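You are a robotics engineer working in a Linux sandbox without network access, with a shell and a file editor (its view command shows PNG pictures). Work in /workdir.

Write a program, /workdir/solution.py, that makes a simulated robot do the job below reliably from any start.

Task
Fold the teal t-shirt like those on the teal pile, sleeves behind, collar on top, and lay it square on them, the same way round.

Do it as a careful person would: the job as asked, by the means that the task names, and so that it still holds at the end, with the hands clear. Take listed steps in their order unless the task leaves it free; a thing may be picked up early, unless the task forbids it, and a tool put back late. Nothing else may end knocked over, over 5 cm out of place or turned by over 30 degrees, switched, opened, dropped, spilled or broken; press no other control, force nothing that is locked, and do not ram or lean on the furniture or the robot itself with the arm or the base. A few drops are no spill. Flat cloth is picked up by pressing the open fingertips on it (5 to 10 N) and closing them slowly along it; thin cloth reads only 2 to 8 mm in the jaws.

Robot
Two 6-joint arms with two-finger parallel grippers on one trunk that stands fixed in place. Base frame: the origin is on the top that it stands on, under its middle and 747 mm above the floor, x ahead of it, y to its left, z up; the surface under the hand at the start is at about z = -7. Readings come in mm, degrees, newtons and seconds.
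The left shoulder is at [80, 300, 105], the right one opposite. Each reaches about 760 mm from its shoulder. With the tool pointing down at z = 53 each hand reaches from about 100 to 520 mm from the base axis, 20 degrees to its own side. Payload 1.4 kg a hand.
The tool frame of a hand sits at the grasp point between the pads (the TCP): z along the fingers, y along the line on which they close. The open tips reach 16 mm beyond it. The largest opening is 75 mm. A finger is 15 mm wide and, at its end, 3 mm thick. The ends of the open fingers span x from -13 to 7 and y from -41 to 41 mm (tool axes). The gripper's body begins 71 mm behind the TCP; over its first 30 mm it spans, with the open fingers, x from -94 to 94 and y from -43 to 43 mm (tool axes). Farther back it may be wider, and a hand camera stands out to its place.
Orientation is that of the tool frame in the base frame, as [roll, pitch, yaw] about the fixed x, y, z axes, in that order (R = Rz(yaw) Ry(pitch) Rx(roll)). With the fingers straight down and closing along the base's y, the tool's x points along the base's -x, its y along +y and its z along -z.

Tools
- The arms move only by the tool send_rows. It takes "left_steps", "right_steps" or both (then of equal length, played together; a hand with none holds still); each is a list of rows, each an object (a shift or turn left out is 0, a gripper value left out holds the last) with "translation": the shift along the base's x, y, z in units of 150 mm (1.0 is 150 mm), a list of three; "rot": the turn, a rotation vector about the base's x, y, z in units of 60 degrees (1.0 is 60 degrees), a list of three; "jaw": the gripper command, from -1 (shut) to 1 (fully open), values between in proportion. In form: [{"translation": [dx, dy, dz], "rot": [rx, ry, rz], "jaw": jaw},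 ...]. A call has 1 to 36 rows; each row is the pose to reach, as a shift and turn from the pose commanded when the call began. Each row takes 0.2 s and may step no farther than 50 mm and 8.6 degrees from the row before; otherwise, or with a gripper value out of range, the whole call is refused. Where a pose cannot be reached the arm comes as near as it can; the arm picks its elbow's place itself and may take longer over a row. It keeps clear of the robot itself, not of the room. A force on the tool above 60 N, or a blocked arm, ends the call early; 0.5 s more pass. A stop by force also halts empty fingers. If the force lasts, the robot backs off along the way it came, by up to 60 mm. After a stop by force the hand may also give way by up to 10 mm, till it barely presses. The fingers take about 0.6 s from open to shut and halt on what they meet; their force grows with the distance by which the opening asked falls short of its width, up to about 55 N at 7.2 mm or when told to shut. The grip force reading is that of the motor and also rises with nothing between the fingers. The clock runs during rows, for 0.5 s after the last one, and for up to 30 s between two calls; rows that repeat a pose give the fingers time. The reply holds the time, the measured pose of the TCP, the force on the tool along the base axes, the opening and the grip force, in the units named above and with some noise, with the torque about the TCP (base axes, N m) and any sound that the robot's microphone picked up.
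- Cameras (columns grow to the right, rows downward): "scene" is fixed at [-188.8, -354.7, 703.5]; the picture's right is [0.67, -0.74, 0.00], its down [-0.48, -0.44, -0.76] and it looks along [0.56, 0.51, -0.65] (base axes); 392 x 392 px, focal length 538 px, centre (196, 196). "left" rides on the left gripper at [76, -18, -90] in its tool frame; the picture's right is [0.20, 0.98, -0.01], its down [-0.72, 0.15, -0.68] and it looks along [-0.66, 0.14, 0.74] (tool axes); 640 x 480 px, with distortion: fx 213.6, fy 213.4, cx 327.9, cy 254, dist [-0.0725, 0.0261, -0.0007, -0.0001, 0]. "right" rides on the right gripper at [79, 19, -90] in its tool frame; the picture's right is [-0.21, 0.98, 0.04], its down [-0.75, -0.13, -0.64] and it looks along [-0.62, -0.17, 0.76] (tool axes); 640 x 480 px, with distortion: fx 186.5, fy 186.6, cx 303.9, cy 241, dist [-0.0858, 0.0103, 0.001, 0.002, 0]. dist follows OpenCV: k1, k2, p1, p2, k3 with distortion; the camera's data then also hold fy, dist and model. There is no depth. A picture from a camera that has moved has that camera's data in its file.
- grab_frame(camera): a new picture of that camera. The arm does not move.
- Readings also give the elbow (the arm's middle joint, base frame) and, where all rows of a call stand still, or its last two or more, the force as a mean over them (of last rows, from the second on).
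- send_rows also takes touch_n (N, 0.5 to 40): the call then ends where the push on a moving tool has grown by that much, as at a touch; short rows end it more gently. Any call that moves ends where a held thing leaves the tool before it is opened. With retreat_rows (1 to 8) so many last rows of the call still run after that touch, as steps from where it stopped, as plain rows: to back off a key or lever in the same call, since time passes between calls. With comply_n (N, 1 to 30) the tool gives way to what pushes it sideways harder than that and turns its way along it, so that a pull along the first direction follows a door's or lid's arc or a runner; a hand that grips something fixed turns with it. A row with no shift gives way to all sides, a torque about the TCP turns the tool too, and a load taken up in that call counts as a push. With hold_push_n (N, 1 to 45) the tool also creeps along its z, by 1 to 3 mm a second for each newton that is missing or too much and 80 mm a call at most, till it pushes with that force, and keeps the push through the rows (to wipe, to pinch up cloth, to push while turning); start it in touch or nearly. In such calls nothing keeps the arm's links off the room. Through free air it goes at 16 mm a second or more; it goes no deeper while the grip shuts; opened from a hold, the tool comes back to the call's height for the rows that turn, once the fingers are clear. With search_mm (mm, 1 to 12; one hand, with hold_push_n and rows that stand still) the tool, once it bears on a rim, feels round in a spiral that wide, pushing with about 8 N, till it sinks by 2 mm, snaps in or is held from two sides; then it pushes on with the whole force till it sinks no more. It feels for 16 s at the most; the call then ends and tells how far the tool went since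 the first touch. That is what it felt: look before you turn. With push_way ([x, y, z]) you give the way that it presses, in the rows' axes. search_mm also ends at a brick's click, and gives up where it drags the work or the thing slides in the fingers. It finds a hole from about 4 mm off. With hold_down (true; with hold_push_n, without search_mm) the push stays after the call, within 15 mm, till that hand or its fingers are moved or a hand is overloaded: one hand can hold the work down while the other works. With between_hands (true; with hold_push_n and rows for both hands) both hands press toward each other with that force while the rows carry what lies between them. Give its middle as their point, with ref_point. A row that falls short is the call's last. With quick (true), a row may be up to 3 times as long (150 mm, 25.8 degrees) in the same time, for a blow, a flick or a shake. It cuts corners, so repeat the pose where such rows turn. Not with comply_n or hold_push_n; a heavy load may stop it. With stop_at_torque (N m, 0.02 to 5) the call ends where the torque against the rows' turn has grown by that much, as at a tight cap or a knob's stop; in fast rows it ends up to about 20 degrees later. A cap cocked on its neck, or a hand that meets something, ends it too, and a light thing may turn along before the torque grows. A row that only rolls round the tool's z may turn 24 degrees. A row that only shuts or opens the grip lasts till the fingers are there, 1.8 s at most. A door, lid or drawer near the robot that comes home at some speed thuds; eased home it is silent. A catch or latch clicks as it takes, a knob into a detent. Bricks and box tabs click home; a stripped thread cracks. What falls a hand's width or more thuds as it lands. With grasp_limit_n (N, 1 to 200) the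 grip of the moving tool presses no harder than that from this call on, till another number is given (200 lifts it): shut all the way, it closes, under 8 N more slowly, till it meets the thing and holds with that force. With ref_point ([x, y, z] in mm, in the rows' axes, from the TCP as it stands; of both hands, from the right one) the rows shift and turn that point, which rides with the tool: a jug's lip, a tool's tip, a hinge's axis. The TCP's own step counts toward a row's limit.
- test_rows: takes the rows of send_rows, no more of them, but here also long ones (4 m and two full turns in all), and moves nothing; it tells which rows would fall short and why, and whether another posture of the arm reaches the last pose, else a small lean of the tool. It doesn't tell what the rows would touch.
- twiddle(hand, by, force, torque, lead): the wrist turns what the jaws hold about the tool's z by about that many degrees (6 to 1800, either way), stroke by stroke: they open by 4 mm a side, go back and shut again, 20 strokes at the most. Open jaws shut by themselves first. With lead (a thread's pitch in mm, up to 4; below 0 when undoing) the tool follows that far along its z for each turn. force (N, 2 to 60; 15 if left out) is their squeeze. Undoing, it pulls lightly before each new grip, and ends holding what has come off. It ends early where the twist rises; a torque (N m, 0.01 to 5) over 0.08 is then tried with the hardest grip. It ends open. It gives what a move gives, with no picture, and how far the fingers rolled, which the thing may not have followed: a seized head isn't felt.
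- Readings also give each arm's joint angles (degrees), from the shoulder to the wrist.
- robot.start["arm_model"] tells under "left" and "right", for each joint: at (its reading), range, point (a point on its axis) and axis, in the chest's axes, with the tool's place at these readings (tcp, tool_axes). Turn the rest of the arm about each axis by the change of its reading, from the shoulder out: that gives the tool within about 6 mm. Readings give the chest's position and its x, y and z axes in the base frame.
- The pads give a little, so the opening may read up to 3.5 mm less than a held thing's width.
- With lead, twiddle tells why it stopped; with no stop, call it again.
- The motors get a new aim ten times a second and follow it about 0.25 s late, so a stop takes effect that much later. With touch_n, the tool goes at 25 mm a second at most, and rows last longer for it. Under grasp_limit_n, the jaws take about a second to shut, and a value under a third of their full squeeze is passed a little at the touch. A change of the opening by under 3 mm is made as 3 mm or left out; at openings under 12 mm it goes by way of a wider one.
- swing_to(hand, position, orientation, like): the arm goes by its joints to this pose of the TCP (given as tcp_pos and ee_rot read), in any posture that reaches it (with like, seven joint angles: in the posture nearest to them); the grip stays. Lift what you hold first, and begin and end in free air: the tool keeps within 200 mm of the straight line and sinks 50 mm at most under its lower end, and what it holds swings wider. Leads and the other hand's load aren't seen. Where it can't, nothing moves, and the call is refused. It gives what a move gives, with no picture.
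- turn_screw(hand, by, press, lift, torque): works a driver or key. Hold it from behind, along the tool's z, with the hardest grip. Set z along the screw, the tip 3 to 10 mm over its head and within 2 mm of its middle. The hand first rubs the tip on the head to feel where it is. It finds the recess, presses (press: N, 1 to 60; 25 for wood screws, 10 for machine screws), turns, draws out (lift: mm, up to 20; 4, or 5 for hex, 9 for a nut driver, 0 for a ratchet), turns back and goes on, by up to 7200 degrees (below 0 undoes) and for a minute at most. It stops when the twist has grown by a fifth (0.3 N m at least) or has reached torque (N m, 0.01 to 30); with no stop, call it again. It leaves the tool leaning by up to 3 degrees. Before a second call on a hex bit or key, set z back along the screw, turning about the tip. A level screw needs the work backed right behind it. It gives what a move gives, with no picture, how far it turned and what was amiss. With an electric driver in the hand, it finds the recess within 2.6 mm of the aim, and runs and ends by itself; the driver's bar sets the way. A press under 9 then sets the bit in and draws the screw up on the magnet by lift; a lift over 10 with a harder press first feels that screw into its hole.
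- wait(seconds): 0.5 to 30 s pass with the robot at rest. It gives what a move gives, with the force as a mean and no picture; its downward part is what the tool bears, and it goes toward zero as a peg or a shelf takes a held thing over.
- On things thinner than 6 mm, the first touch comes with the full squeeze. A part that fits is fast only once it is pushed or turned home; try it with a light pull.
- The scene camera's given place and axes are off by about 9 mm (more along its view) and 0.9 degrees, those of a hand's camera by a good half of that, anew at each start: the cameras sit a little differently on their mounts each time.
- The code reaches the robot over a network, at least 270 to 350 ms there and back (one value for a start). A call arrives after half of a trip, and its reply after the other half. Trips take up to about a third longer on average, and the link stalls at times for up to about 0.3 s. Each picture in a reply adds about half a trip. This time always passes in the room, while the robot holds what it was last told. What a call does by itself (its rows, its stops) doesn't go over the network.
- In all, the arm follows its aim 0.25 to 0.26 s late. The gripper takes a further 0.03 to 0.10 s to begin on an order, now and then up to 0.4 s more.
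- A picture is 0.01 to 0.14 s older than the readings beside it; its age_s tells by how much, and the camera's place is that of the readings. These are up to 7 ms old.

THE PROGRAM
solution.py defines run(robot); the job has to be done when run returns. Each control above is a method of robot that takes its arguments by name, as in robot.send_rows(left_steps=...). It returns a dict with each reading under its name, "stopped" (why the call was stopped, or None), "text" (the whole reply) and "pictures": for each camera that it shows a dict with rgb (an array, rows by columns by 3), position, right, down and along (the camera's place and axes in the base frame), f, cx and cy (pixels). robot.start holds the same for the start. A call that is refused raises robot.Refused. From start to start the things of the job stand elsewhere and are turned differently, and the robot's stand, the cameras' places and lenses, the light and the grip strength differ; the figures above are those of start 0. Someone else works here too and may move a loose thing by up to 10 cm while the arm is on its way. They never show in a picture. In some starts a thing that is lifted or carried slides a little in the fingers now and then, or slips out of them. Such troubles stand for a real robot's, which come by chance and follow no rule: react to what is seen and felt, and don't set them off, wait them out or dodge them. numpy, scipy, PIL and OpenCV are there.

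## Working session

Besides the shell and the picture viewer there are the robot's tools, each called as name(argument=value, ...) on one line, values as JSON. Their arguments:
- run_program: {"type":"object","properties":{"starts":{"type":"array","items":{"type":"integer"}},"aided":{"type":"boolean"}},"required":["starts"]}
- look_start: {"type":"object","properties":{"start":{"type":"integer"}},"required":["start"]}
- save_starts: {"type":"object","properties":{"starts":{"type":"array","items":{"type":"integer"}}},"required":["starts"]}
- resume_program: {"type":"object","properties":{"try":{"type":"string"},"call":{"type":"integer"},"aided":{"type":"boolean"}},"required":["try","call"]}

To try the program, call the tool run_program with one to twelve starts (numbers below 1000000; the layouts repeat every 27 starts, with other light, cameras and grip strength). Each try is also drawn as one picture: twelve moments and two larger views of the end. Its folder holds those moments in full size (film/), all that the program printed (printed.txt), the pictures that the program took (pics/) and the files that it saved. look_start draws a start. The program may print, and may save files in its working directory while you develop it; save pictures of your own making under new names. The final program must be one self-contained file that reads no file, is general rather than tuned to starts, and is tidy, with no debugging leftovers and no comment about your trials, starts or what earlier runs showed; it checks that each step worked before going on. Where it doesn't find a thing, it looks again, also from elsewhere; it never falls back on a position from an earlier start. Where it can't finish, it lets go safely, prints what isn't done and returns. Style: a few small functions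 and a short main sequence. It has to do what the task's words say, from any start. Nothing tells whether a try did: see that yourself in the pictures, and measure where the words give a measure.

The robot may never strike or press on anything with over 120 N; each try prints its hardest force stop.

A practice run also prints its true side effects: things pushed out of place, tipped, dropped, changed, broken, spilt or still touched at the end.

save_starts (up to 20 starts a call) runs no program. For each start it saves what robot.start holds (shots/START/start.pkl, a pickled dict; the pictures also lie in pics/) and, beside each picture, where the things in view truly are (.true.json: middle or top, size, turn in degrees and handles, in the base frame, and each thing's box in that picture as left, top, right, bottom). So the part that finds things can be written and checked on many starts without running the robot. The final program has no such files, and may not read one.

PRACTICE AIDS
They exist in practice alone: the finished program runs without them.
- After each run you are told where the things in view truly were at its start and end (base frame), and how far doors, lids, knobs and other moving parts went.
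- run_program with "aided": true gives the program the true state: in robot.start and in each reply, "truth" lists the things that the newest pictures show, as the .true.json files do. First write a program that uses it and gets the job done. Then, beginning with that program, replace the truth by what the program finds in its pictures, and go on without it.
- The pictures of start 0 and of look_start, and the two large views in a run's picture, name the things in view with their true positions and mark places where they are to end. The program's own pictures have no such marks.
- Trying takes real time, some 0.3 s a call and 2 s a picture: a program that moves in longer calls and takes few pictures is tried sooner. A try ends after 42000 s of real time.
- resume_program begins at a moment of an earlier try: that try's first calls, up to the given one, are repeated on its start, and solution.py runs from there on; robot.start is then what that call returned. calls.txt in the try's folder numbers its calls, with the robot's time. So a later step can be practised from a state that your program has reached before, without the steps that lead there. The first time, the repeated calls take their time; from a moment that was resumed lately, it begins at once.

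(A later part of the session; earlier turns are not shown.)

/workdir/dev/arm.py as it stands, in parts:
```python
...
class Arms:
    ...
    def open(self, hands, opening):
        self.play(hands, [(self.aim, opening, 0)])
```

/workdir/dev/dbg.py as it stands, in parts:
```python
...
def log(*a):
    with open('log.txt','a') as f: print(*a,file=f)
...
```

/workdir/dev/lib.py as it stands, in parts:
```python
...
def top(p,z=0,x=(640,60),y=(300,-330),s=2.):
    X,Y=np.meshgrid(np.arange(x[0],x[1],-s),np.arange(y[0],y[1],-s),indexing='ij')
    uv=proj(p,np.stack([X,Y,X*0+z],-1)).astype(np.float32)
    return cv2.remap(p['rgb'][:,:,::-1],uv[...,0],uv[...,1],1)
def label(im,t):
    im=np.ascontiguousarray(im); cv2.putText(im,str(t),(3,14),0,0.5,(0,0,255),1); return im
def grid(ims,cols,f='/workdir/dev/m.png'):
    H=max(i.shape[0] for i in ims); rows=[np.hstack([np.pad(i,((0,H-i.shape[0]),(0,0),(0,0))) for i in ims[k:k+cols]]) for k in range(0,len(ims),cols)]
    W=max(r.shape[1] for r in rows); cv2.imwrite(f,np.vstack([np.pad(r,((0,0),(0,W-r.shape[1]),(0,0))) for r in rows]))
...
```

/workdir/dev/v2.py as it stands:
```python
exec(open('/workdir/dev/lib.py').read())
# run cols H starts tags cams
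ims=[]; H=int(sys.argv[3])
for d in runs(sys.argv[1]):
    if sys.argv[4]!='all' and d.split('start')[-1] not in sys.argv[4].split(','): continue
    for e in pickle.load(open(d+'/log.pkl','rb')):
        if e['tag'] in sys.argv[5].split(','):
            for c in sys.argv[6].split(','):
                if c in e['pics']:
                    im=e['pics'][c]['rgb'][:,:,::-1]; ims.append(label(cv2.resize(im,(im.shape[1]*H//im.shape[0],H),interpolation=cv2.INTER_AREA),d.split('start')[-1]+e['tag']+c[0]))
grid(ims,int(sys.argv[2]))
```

View /workdir/dev/m.png

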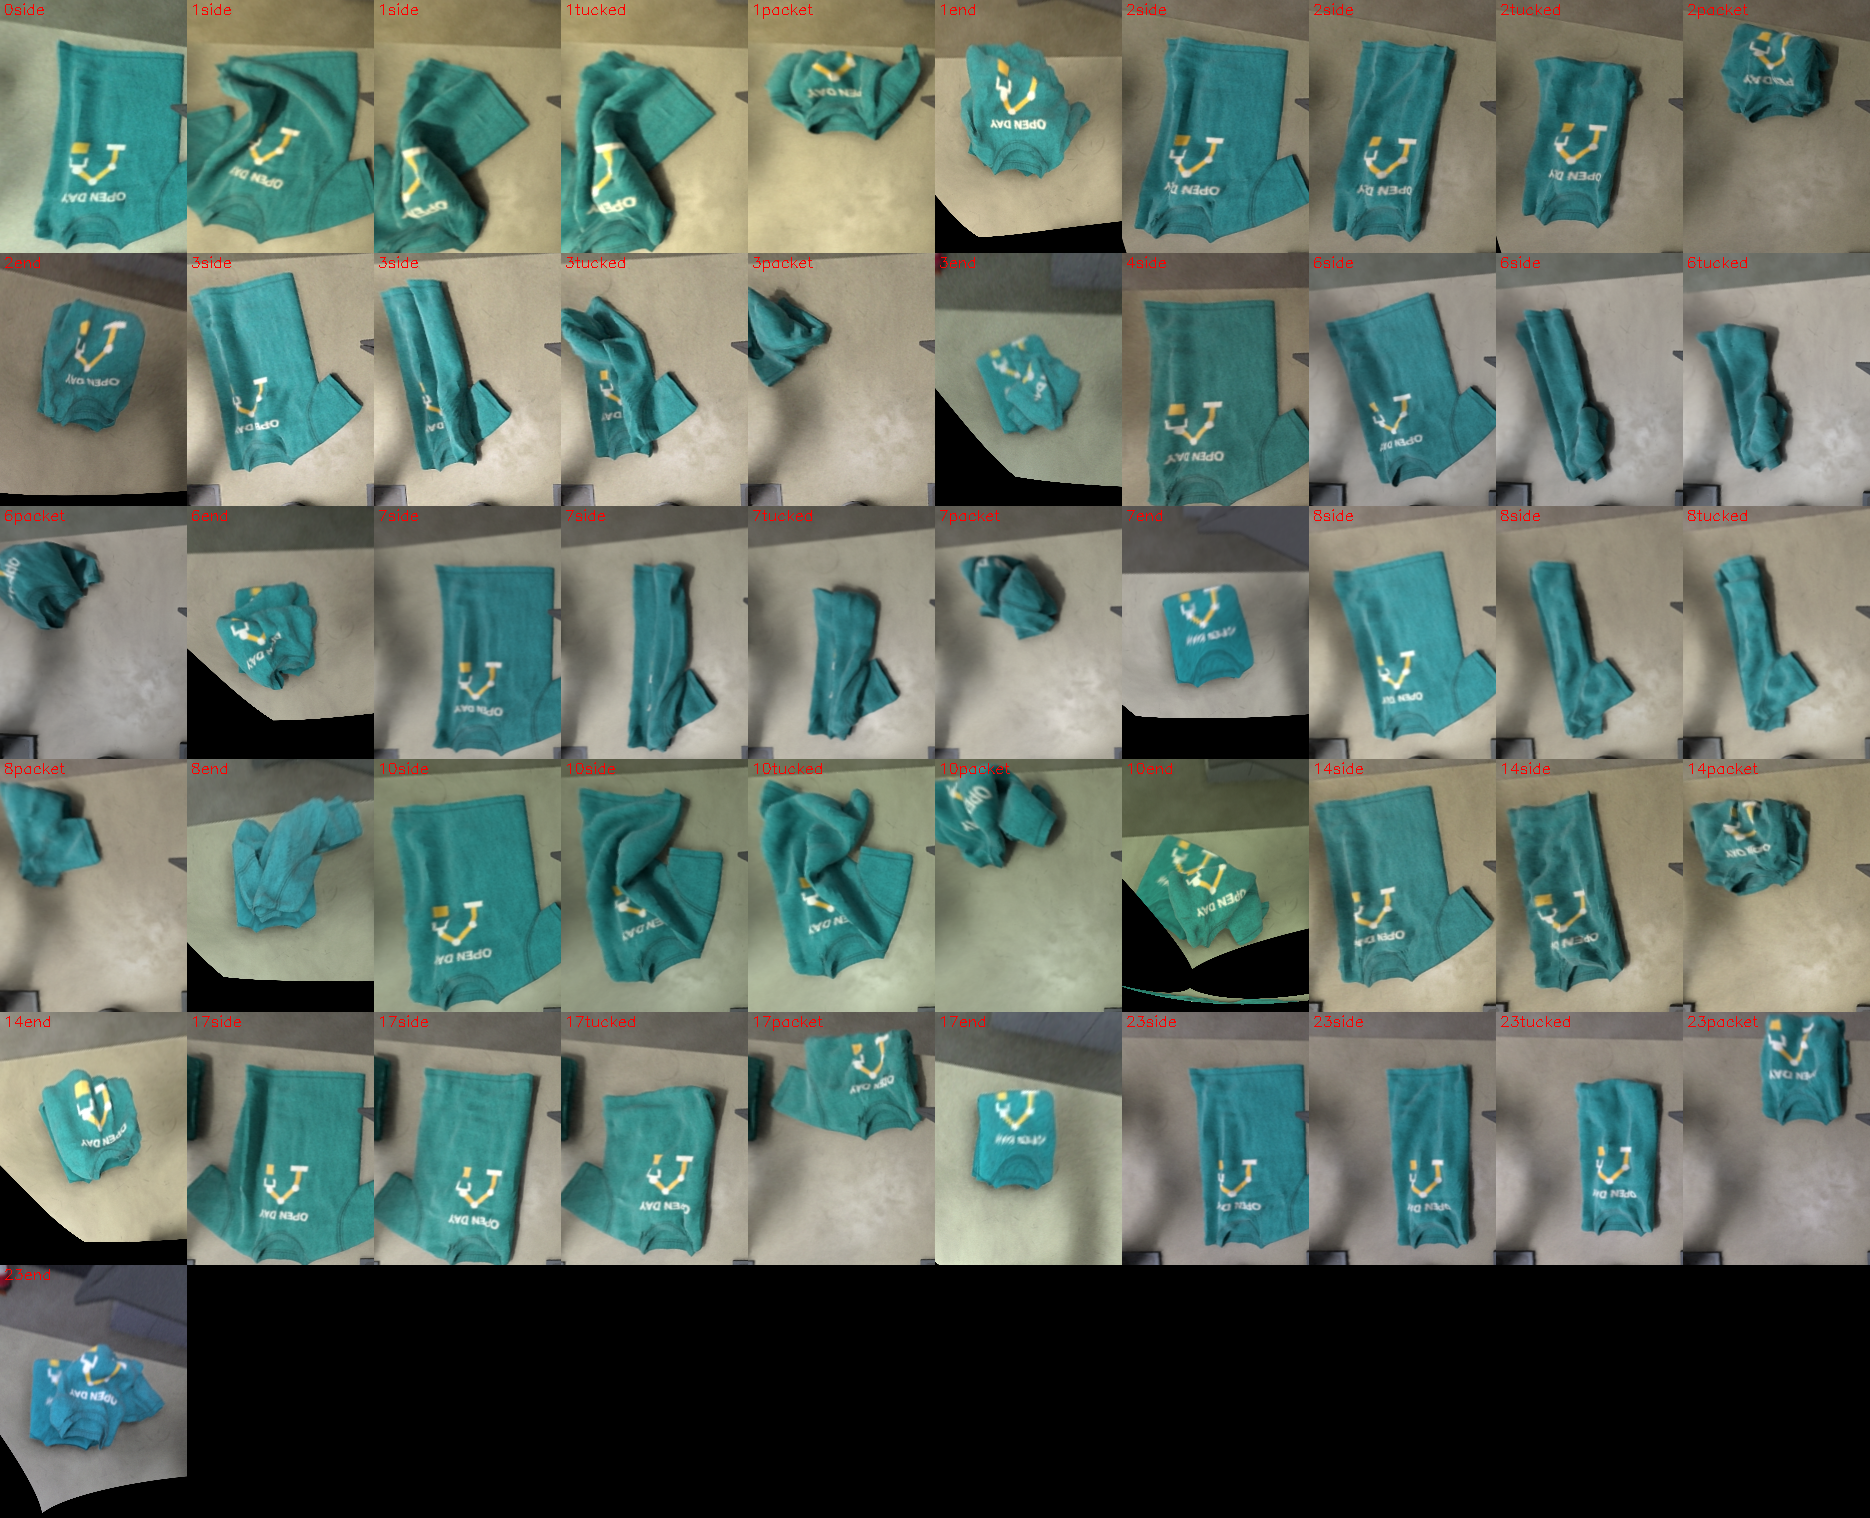

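```bash
cd /workdir; cat runs/011*/log.txt | grep '!!STOP' | sed -E 's/real [0-9]+ //; s/ hand out of reach, approached as far as the arm can: row [0-9]+//g; s/err \[[^]]*\] Fz//g; s/gap [0-9.]+//g; s/short by//g; s/the arm would//g' | cut -c8-170; echo; for d in runs/011*; do grep -B2 -E '^shut.*gap 0.0' $d/log.txt | grep -vE '^(--|shut)' | sed -E 's/real [0-9]+ sim [0-9.]+//' | head -4 | sed "s/^/${d##*start} /"; done; cat runs/011_start1/calls.txt | head -8 | cut -c1-200; ls runs/011_start1
```

```text
sim 11.4  left (row 19:  meet the other arm;  18.0 mm and 5.0 degrees) | l [532.  47.  92.]  3.6  | r [149.  31.  84.]  -2.8 
sim 12.6  right (row 1:  meet the other arm;  5.0 mm and 1.0 degrees) | l [535.  46.  71.]  -1.9  | r [156.  36.  73.]  -0.6 
sim 20.6  left (row 4:  meet the other arm;  17.0 mm and 3.0 degrees) | l [533.   2.  39.]  0.4  | r [146. -14.  53.]  -1.4 
sim 49.9  left (row 32: joint 4 at its end (1 is at the shoulder);  9.0 mm and 4.0 degrees) | l [255. -58. 109.]  -4.6  | r [ 378. -260.  217.]  1.7 
sim 10.1  left (row 16:  meet the other arm;  3.0 mm and 1.0 degrees) | l [500. 101. 100.]  -3.8  | r [152.  55.  93.]  -4.1 
sim 18.4  right (row 5:  meet the other arm;  5.0 mm and 1.0 degrees) | l [508.  28.  56.]  2.1  | r [125.   7.  79.]  -0.9 
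sim 50.2  left (row 1:  meet the other arm;  6.0 mm and 3.0 degrees) | l [233. -57. 111.]  -2.6  | r [ 565. -137.  106.]  -1.0 
sim 24.5 stopped in row 6 (left hand): the arm was blocked (arm near the other arm); the commanded pose is now the measured one | l [517.  15.  47.]  -0.7  | r [13
sim 26.1 stopped in row 3 (left hand): the arm was blocked (arm near the other arm); the commanded pose is now the measured one | l [514.  12.  48.]  -0.1  | r [13
sim 60.7  right (row 6:  meet the other arm;  9.0 mm and 2.0 degrees) | l [140. -26.  93.]  1.5  | r [521. -51.  82.]  -4.5 
sim 68.9  right (row 1: the arm can't take that pose from this posture;  0.0 mm and 4.0 degrees) | l [ 122. -110.   16.]  -0.8  | r [ 516. -139.   22.]  0.6 
sim 70.5  right (row 3: joint 4 at its end (1 is at the shoulder);  9.0 mm and 4.0 degrees) | l [ 121. -147.   31.]  -1.8  | r [ 518. -168.   45.]  -0.9 
sim 128.4  left (row 9: the arm can't take that pose from this posture;  19.0 mm and 3.0 degrees) | l [601.  -2.  42.]  1.4  | r [ 599. -142.   29.]  -1.1 
sim 152.8  right (row 10: joint 4 at its end (1 is at the shoulder);  20.0 mm and 3.0 degrees) | l [547. -34. 144.]  -0.4  | r [ 540. -196.  156.]  -3.0 
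sim 20.5  left (row 5:  meet the other arm;  17.0 mm and 3.0 degrees) right (row 5:  meet the other arm;  19.0 mm and 4.0 degrees) | l [537.   6.  44.]  -0.5  | r 
sim 53.1  left (row 3: joint 4 at its end (1 is at the shoulder);  10.0 mm and 3.0 degrees) | l [ 166. -115.  107.]  -2.4  | r [ 378. -260.  217.]  0.7 
sim 62.0  right (row 5:  meet the other arm;  5.0 mm and 0.0 degrees) | l [573.  81.  58.]  -3.5  | r [199.   7.  64.]  -2.8 
sim 63.2  right (row 1:  meet the other arm;  15.0 mm and 1.0 degrees) | l [568.  92.  65.]  -1.9  | r [199.   8.  66.]  -3.3 
sim 66.1  left (row 1:  meet the other arm;  14.0 mm and 4.0 degrees) | l [569.  92.  58.]  1.4  | r [200.  -2.  58.]  1.2 
sim 19.0  left (row 6:  meet the other arm;  15.0 mm and 3.0 degrees) right (row 6:  meet the other arm;  18.0 mm and 1.0 degrees) | l [523.  38.  68.]  -3.1  | r 
sim 84.5  left (row 1: joint 4 at its end (1 is at the shoulder);  6.0 mm and 2.0 degrees) | l [ 161. -138.  113.]  -0.8  | r [ 380. -260.  218.]  1.2 
sim 55.1  left (row 9:  meet the other arm;  9.0 mm and 5.0 degrees) | l [516. 132. 116.]  -4.8  | r [151.  20. 105.]  1.4 
sim 58.5  left (row 4:  meet the other arm;  15.0 mm and 5.0 degrees) | l [537.  74.  73.]  -2.2  | r [167. -46.  65.]  0.6 
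sim 70.9  right (row 25: joint 4 at its end (1 is at the shoulder);  9.0 mm and 3.0 degrees) | l [437. 162.  87.]  -2.6  | r [487. -12. 107.]  -2.9 
sim 120.0  right (row 21: the arm can't take that pose from this posture;  13.0 mm and 3.0 degrees) | l [420. 175. 270.]  -6.9  | r [460.  19. 269.]  0.5 
sim 24.7  left (row 5:  meet the other arm;  12.0 mm and 2.0 degrees) right (row 5:  meet the other arm;  13.0 mm and 5.0 degrees) | l [517.  -1.  41.]  1.3  | r [
sim 64.7  left (row 6:  meet the other arm;  20.0 mm and 6.0 degrees) right (row 6:  meet the other arm;  7.0 mm and 1.0 degrees) | l [130. -43.  93.]  1.6  | r [5
sim 66.0  right (row 1:  meet the other arm;  23.0 mm and 6.0 degrees) | l [128. -21.  94.]  1.4  | r [516. -44.  93.]  2.6 
sim 132.8  left (row 2: joint 4 at its end (1 is at the shoulder);  11.0 mm and 1.0 degrees) | l [469.  59. 277.]  -4.9  | r [467. -71. 252.]  -5.5 
sim 154.7  left (row 1: the arm can't take that pose from this posture;  18.0 mm and 3.0 degrees) | l [567. 138.  97.]  -0.2  | r [ 380. -260.  218.]  0.9 
sim 54.9 stopped in row 9 (left hand): the arm was blocked (arm near the other arm); the commanded pose is now the measured one left (row 8:  meet the other arm;  
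sim 56.6  right (row 3:  meet the other arm;  12.0 mm and 2.0 degrees) | l [525.  90. 104.]  4.2  | r [152.  32. 114.]  -3.5 
sim 59.7  left (row 5:  meet the other arm;  15.0 mm and 4.0 degrees) right (row 5:  meet the other arm;  19.0 mm and 1.0 degrees) | l [528.   1.  64.]  0.2  | r [
sim 116.0  left (row 7: joint 4 at its end (1 is at the shoulder);  10.0 mm and 1.0 degrees) | l [566. 142.  61.]  -2.4  | r [591.  -3.  44.]  -1.0 

1 hover   | l [511.  83.  33.] err [13.  2.  2.] Fz 2.5 gap 38.1 | r [131.  64.  33.] err [5. 6. 0.] Fz 2.0 gap 38.1
1 press   | l [511.  83.   4.] err [-4.  0.  3.] Fz 11.6 gap 37.8 | r [131.  64.   4.] err [ 4. -3.  3.] Fz 11.2 gap 38.1
1 hover   | r [ 568. -112.   33.] err [  3.  -2. -11.] Fz 0.3 gap 38.1 | l [189. -81.  33.] err [ 4. -2. -2.] Fz 2.6 gap 38.3
1 press   | r [ 568. -112.    4.] err [-4. -8. -2.] Fz 7.2 gap 37.8 | l [189. -81.   4.] err [-0.  1.  7.] Fz 12.2 gap 38.1
10 hover   | r [543. -74.  31.] err [3. 3. 7.] Fz 1.5 gap 38.6 | l [ 167. -125.   31.] err [ 1.  5. -8.] Fz 0.5 gap 37.0
10 press   | r [543. -74.   2.] err [1. 1. 1.] Fz 2.7 gap 38.6 | l [ 167. -125.    2.] err [ 1. -0.  4.] Fz 7.2 gap 37.0
10 hover   | l [517.  46.  34.] err [-1.  2.  2.] Fz 2.8 gap 45.0 | r [536. -89.  34.] err [ 0. -1.  1.] Fz 2.9 gap 45.0
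10 press   | l [517.  46.   5.] err [-2.  3. -4.] Fz 6.4 gap 45.0 | r [536. -89.   5.] err [-3. -0. -2.] Fz 10.1 gap 45.0
17 hover   | l [517.  49.  32.] err [ 6. -3.  8.] Fz -2.1 gap 37.8 | r [137.  64.  32.] err [-0. -0.  1.] Fz 2.9 gap 38.6
17 press   | l [517.  49.   3.] err [ 0. -1.  5.] Fz 8.5 gap 37.8 | r [137.  64.   3.] err [ 0. -2.  1.] Fz 10.7 gap 37.6
17 press   | l [441. -27.   9.] err [-7.  5.  0.] Fz 9.0 gap 60.0 | r [ 431. -199.    9.] err [-10.  -4.  -3.] Fz 9.8 gap 59.7
17     truth press c [523.0, -58.0, 5.0] top 35.0 own [[469.0, -143.0, 3.0], [446.0, 42.0, -1.0], [444.0, 149.0, -1.0], [467.0, -33.0, 8.0]] neck [398.0, -110.0, -1.0]
3 hover   | l [480. 166.  36.] err [-1. -2. -1.] Fz 2.0 gap 45.9 | r [503.  32.  36.] err [-1. -0. 11.] Fz 1.8 gap 45.9
3 press   | l [480. 166.   7.] err [-8.  4. -6.] Fz 2.1 gap 42.8 | r [503.  32.   7.] err [ 0. -2. -2.] Fz 9.1 gap 45.9
3 hover   | l [197. 148.  36.] err [ 1. -0.  8.] Fz 2.7 gap 44.9 | r [221.   6.  36.] err [-2. -0.  0.] Fz 3.6 gap 44.9
3 press   | l [197. 148.   7.] err [-6.  6. -5.] Fz 5.0 gap 44.9 | r [221.   6.   7.] err [-1. -1.  1.] Fz 10.4 gap 44.9
6 hover   | l [441. 150.  29.] err [  6.   0. -10.] Fz 0.3 gap 45.0 | r [477.  19.  29.] err [-12.  -9.  -9.] Fz 2.4 gap 45.0
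6 press   | l [441. 150.   0.] err [-1.  1.  0.] Fz 6.5 gap 45.0 | r [477.  19.   0.] err [-2. -4.  3.] Fz 11.5 gap 45.0
6 hover   | l [169. 105.  29.] err [11.  3. -6.] Fz 2.5 gap 43.7 | r [208. -34.  29.] err [-13. -12. -11.] Fz 3.3 gap 45.0
6 press   | l [169. 105.   0.] err [-3.  6. -0.] Fz 7.8 gap 43.7 | r [208. -34.   0.] err [-1.  0.  3.] Fz 14.2 gap 45.0
7 hover   | l [444.  24.  37.] err [-11.   9.  -0.] Fz 1.9 gap 43.3 | r [ 435. -112.   37.] err [10.  0. 20.] Fz 2.8 gap 43.7
7 press   | l [444.  24.   8.] err [-2.  2.  0.] Fz 8.0 gap 43.0 | r [ 435. -112.    8.] err [-7. -5. -4.] Fz 8.1 gap 43.6
7 hover   | l [163.  60.  37.] err [-9.  9.  5.] Fz 3.0 gap 46.0 | r [154. -83.  37.] err [12.  0. 17.] Fz 3.0 gap 46.0
7 press   | l [163.  60.   8.] err [-1.  7. -1.] Fz 9.1 gap 45.9 | r [154. -83.   8.] err [ -2. -10.  -1.] Fz 6.9 gap 46.0
8 hover   | l [456. 118.  31.] err [ 7.  3. -7.] Fz 3.6 gap 46.0 | r [475. -16.  31.] err [-1. -2. -9.] Fz 2.3 gap 46.0
8 press   | l [456. 118.   2.] err [ 2.  3. -1.] Fz 9.8 gap 44.9 | r [475. -16.   2.] err [-4. -4.  1.] Fz 3.6 gap 46.0
8 hover   | l [343. 114.  31.] err [  6.   4. -10.] Fz 2.6 gap 44.9 | r [362. -21.  31.] err [-1.  1. -0.] Fz 3.0 gap 44.9
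8 press   | l [343. 114.   2.] err [-1.  2. -1.] Fz 11.4 gap 44.9 | r [362. -21.   2.] err [ 1. -4. -0.] Fz 8.4 gap 44.9
1 4.1 s send_rows
2 4.5 s grab_frame
3 4.9 s grab_frame
4 10.1 s send_rows
5 12.0 s send_rows
6 13.8 s send_rows
7 16.4 s send_rows
8 18.4 s send_rows
calls.txt
film
film.png
log.pkl
log.txt
pics
printed.txt
solution.py
```

```bash
cd /workdir; python3 dev/v2.py 11 7 260 2,14,23 tuck,half,half2,carry,over,laid,end scene; cp dev/m.png dev/m2.png; python3 dev/v2.py 11 5 280 2,14 half,carry,over,laid,end left,right; grep -h truth runs/011_start{2,14,23}/log.txt | grep -E 'side|tucked|packet|end' | sed 's/\.0//g'
```

```text
    truth side c [339, -17, -3] top 11 own [[563, -165, -6], [571, 57, -6], [238, -14, -7], [211, -234, -6]] neck [143, 25, -6]
    truth side c [340, 4, -1] top 12 own [[572, -75, -6], [563, 43, -6], [236, -26, -7], [240, 78, 0]] neck [142, 2, -6]
    truth tucked c [357, 1, 1] top 33 own [[421, -83, -6], [462, 59, -7], [262, -29, -7], [270, 76, 0]] neck [170, 2, -6]
    truth packet c [503, -17, 10] top 43 own [[404, -81, -6], [449, 62, -6], [493, 35, 19], [509, -110, -5]] neck [399, -17, -6]
    truth end c [455, 322, 45] top 75 own [[362, 268, 22], [501, 273, 31], [471, 432, 37], [503, 244, 30]] neck [326, 336, 34]
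    truth side c [358, 35, -3] top 13 own [[610, -58, -6], [563, 158, -6], [254, 5, -6], [281, -202, -6]] neck [159, 33, -6]
    truth side c [342, 52, 1] top 26 own [[573, 59, -6], [546, 132, -6], [257, -10, -6], [227, 62, -2]] neck [156, -1, -6]
    truth packet c [476, 60, 7] top 35 own [[416, -2, -5], [410, 91, -6], [481, 45, 10], [549, -38, 2]] neck [380, 37, 5]
    truth end c [393, 453, 52] top 89 own [[355, 382, 34], [377, 448, 36], [394, 443, 55], [478, 393, 35]] neck [312, 421, 58]
    truth side c [321, -63, -1] top 16 own [[548, -200, -4], [553, 15, -4], [229, -75, -5], [199, -278, -4]] neck [126, -25, -4]
    truth side c [321, -48, 2] top 17 own [[550, -104, -4], [549, -5, -4], [233, -92, -5], [217, 7, 0]] neck [123, -45, -4]
    truth tucked c [341, -50, 4] top 28 own [[427, -106, -2], [428, -9, -4], [260, -93, -5], [252, 9, 0]] neck [154, -38, -4]
    truth packet c [558, -62, 5] top 28 own [[510, -116, 9], [502, 2, 4], [496, -108, 6], [519, -4, 17]] neck [428, -47, -4]
    truth end c [497, 346, 29] top 75 own [[473, 203, 1], [436, 329, 8], [440, 338, 17], [461, 437, 40]] neck [369, 391, 35]
```

View /workdir/dev/m2.png

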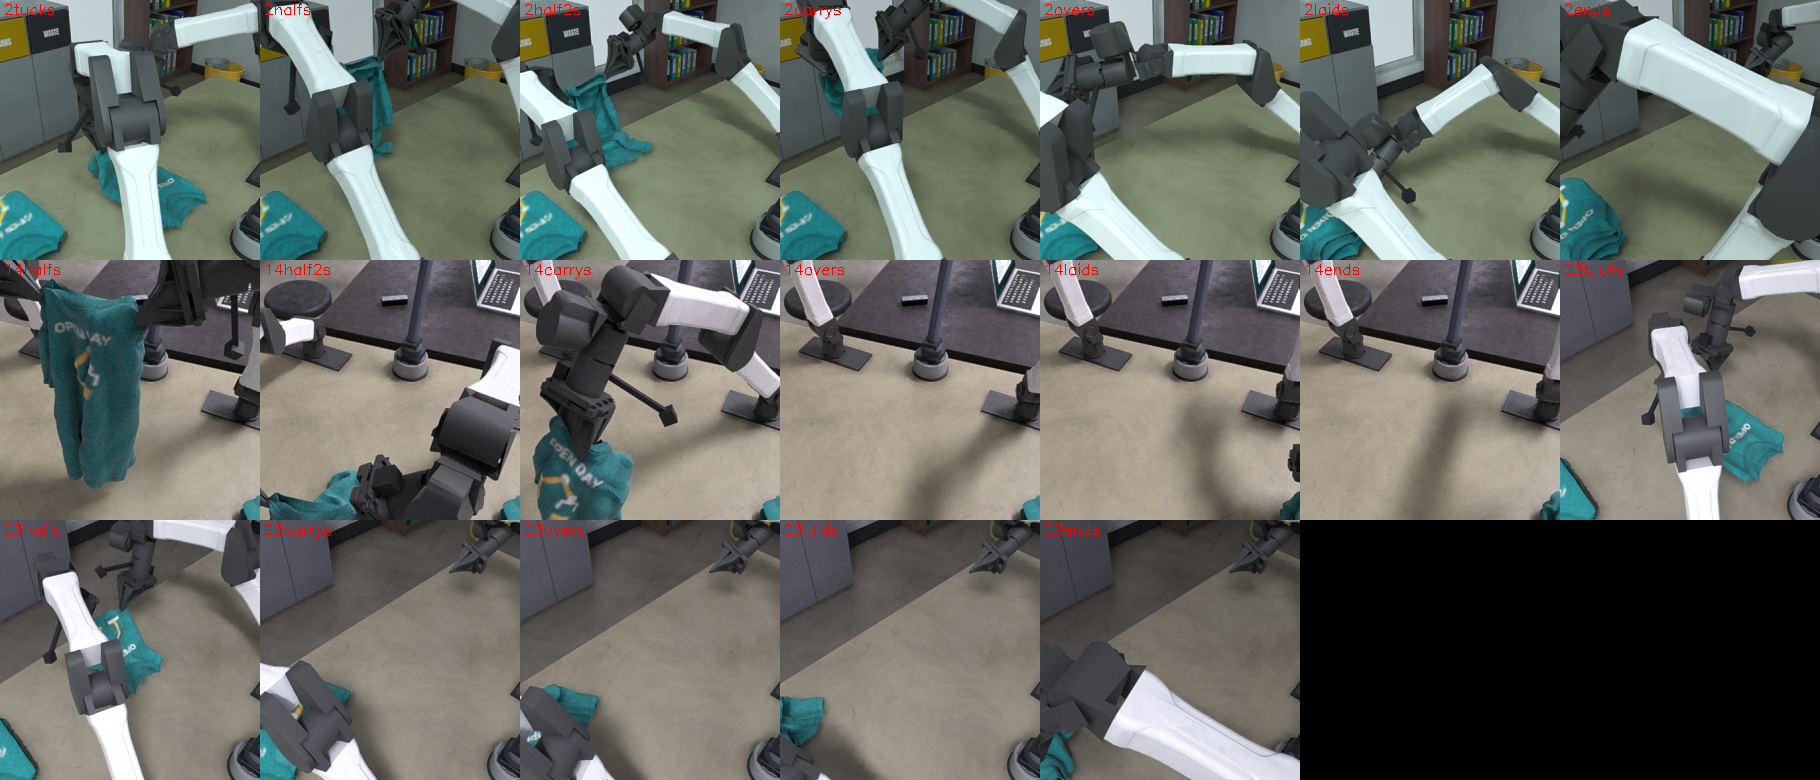

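View /workdir/runs/011_start2/film.png

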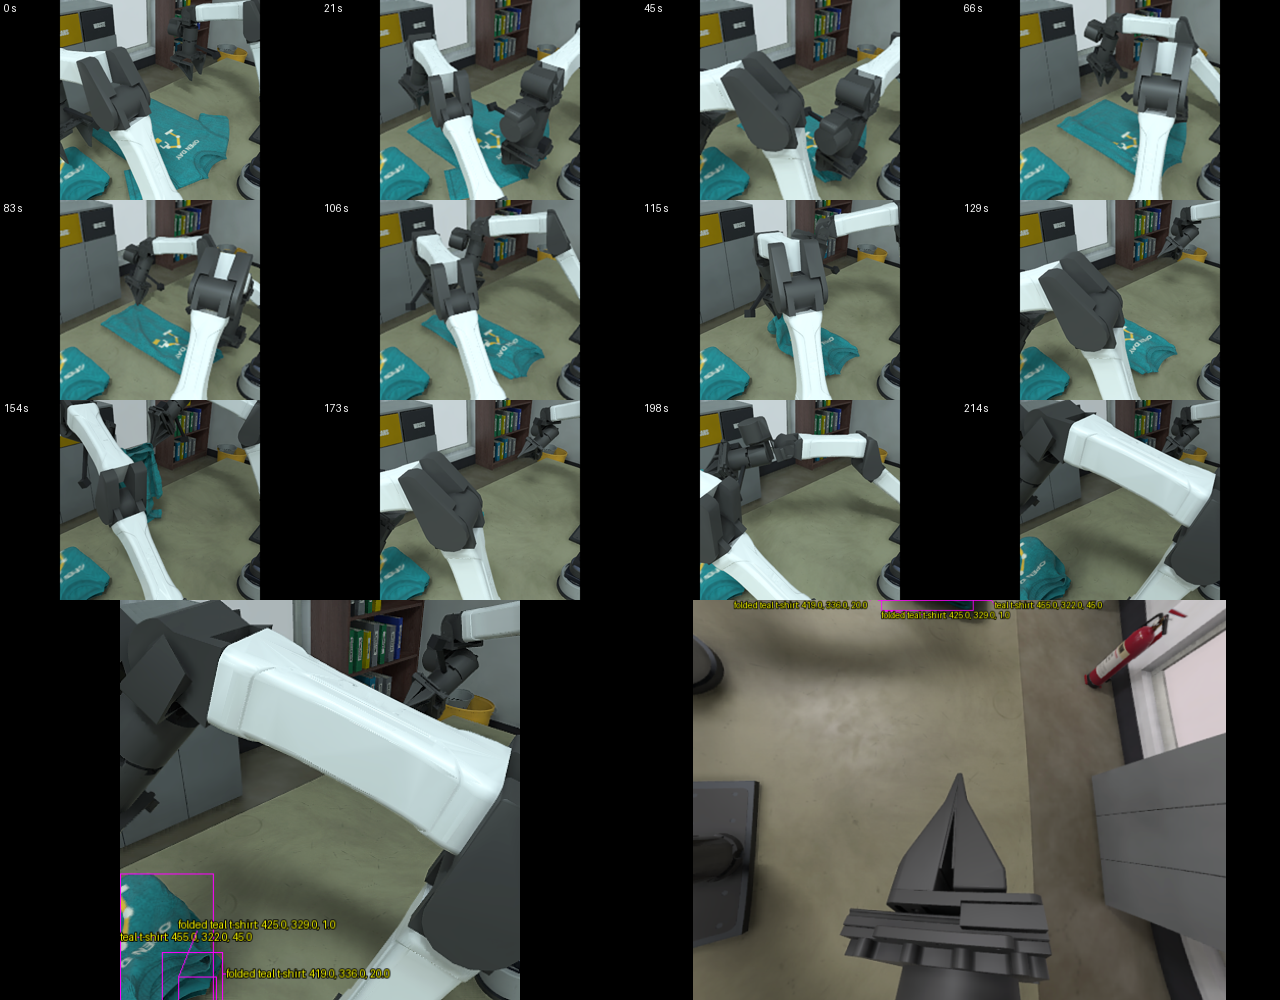

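```bash
cd /workdir; python3 dev/v2.py 11 5 270 2,14 press,shut,over,laid,end left
```

```text
(no output)
```

View /workdir/dev/m.png

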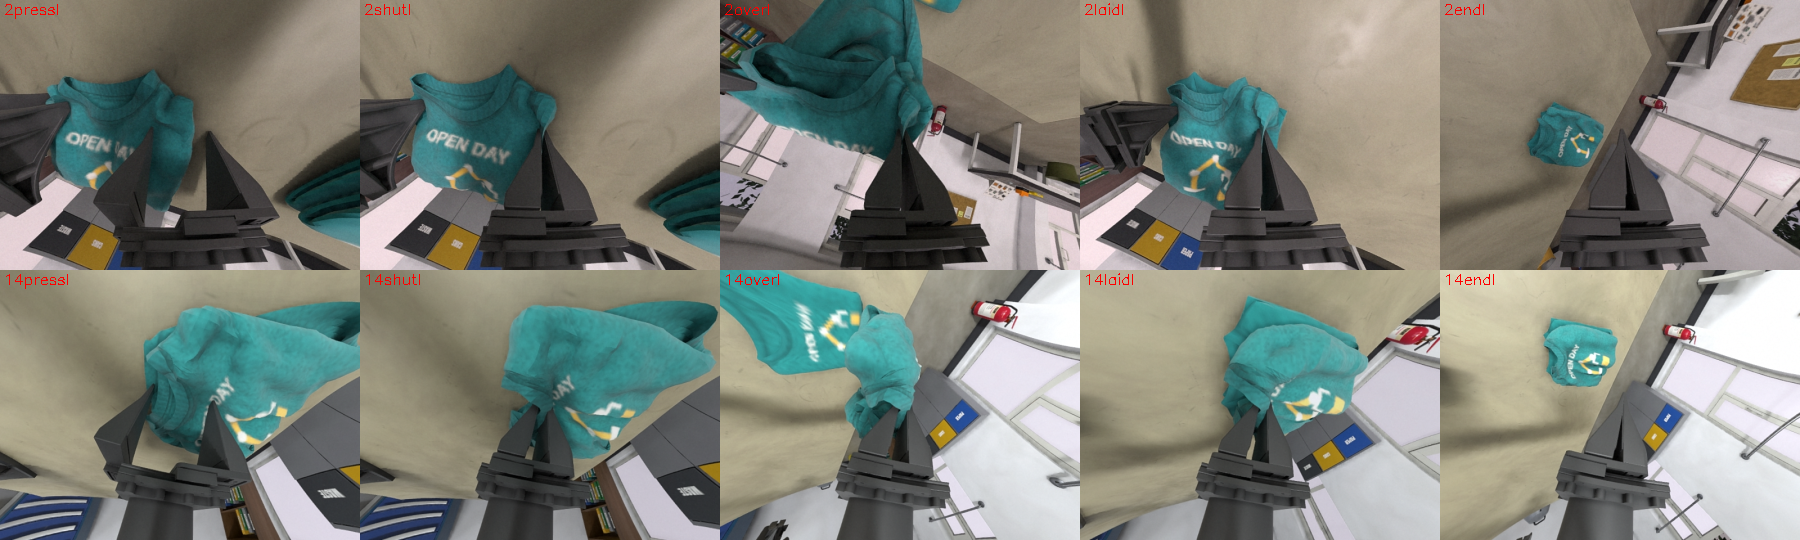

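```bash
cd /workdir
python3 - <<'E'
exec(open('dev/lib.py').read())
ims=[]
for d in ['009_start46','009_start100','011_start2','011_start14','011_start23']:
    for e in pickle.load(open(f'runs/{d}/log.pkl','rb')):
        if e['tag']=='side':
            t=[t for t in e['truth'] if t['name']=='teal t-shirt'][0]; c=t['centre']
            im=top(e['pics']['right'],x=(c[0]+300,c[0]-250),y=(c[1]+190,c[1]-190),s=1.1); im=cv2.convertScaleAbs(im,alpha=1.9,beta=-70); ims.append(label(im,d))
grid(ims[::2]+ims[1::2],5)
E
grep truth runs/009_start{46,100}/log.txt | sed 's/\.0//g' | cut -c1-200 | grep -E 'start |side|laid'
```

```text
runs/009_start46/log.txt:    truth start c [327, -19, 0] top 6 own [[558, -187, 0], [560, 146, 0], [214, 234, 1], [211, -270, 1]] neck [125, -18, 0]
runs/009_start46/log.txt:    truth laid c [329, -29, 3] top 27 own [[566, -149, 0], [554, 29, 3], [221, -57, -1], [224, -251, 2]] neck [127, -3, 0]
runs/009_start46/log.txt:    truth side c [328, -26, 3] top 21 own [[564, -151, 0], [555, 31, 0], [220, -55, -1], [219, -248, 2]] neck [127, 3, 0]
runs/009_start46/log.txt:    truth laid c [326, -6, 6] top 22 own [[563, -33, 0], [550, 17, -1], [222, -76, -1], [223, 39, 3]] neck [125, -19, 0]
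runs/009_start46/log.txt:    truth side c [324, -6, 6] top 22 own [[559, -29, 0], [547, 17, 0], [222, -77, -1], [223, 38, 3]] neck [125, -17, 0]
runs/009_start100/log.txt:    truth start c [327, -19, 0] top 6 own [[558, -187, 0], [560, 146, 0], [214, 234, 1], [211, -270, 1]] neck [125, -18, 0]
runs/009_start100/log.txt:    truth laid c [326, -33, 3] top 25 own [[557, -165, 0], [552, 42, -1], [225, -55, -1], [212, -254, 2]] neck [123, -3, 0]
runs/009_start100/log.txt:    truth side c [328, -31, 3] top 22 own [[557, -169, 0], [559, 59, 0], [227, -54, -1], [209, -251, 2]] neck [127, 3, 0]
runs/009_start100/log.txt:    truth laid c [325, -10, 7] top 23 own [[561, -46, 0], [551, 47, 0], [227, -76, -1], [225, 23, 2]] neck [124, -18, 0]
runs/009_start100/log.txt:    truth side c [323, -9, 7] top 28 own [[557, -42, 0], [550, 48, 0], [226, -75, -1], [224, 23, 2]] neck [123, -17, 0]
```

View /workdir/dev/m.png

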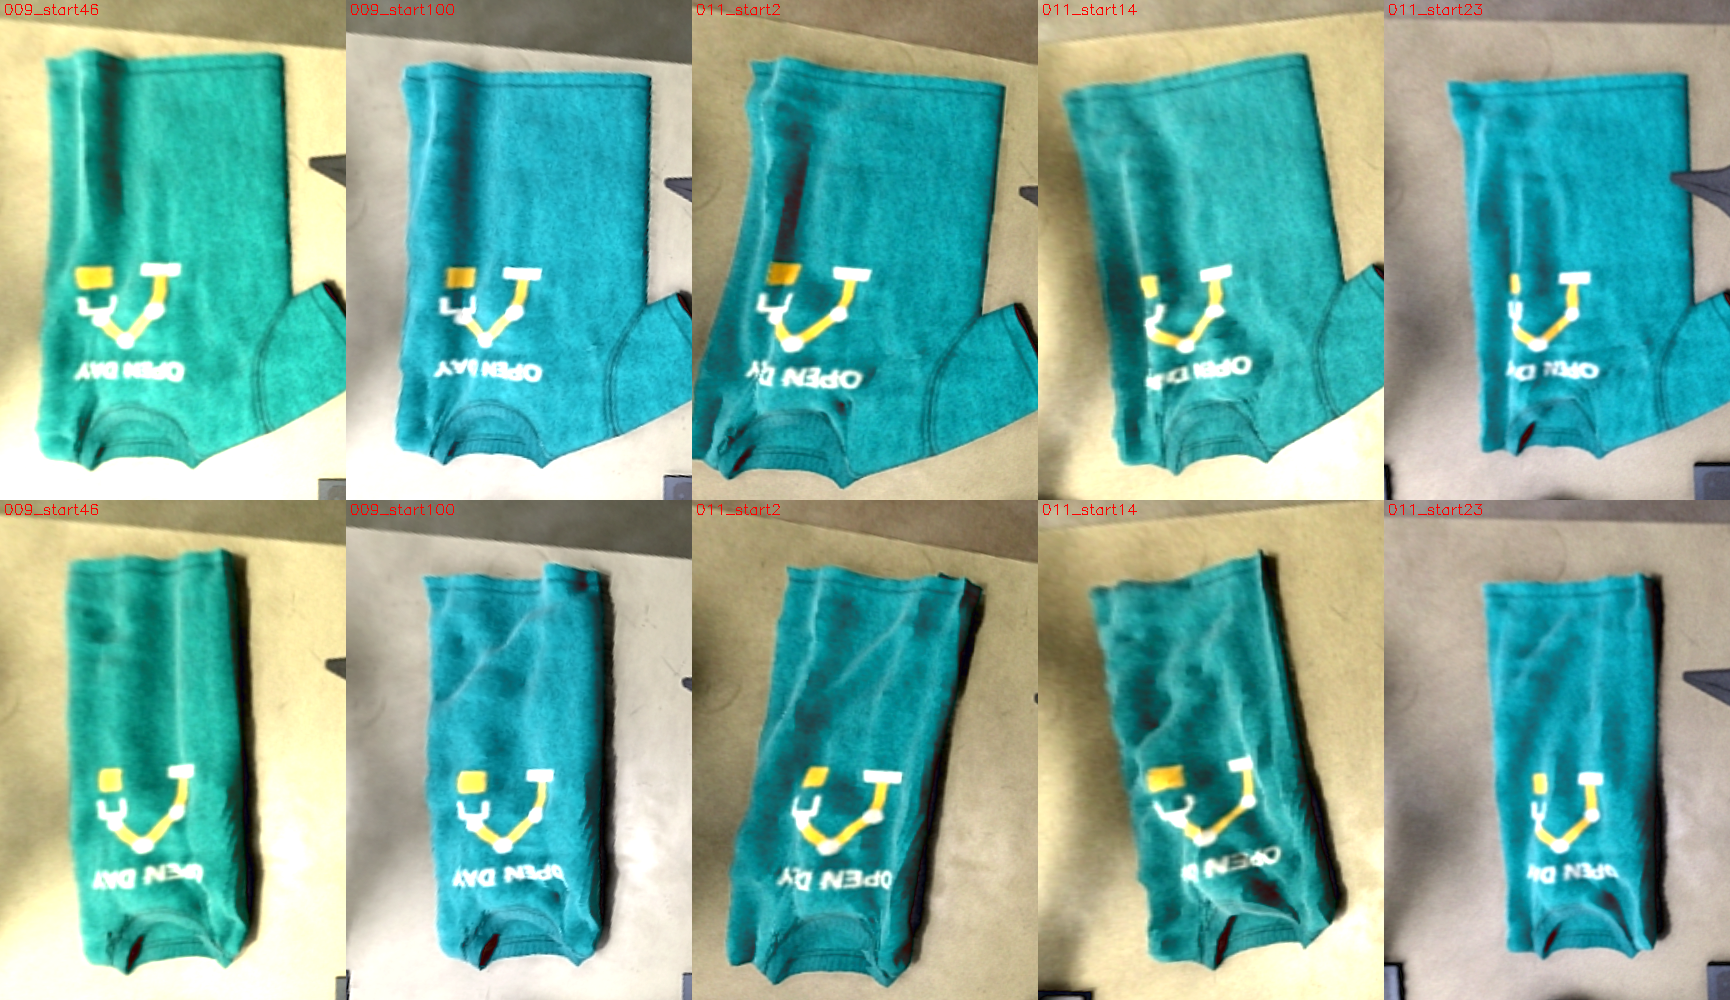

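```bash
cd /workdir; python3 dev/v2.py 9 4 340 46,100,316 up left,right; grep -h '^shut' runs/009_start{46,100,316}/log.txt | sed -E 's/\| [lr] [^|]*gap//g' | tr '\n' ' '
```

```text
shut real 131 sim 46.0   2.8/59.3  2.9/58.8 shut real 456 sim 88.0   2.5/58.3  3.1/59.4 shut real 786 sim 126.5   7.4/13.6  6.1/6.2 shut real 134 sim 42.8   2.0/59.0  3.0/58.7 shut real 462 sim 84.3   2.2/19.3  2.5/59.2 shut real 785 sim 123.3   6.2/11.3  6.2/13.3 shut real 140 sim 47.0   2.7/52.3  3.1/58.7 shut real 486 sim 90.6   2.7/58.3  3.1/59.0 shut real 843 sim 134.6   6.6/8.8  7.8/10.3 
```

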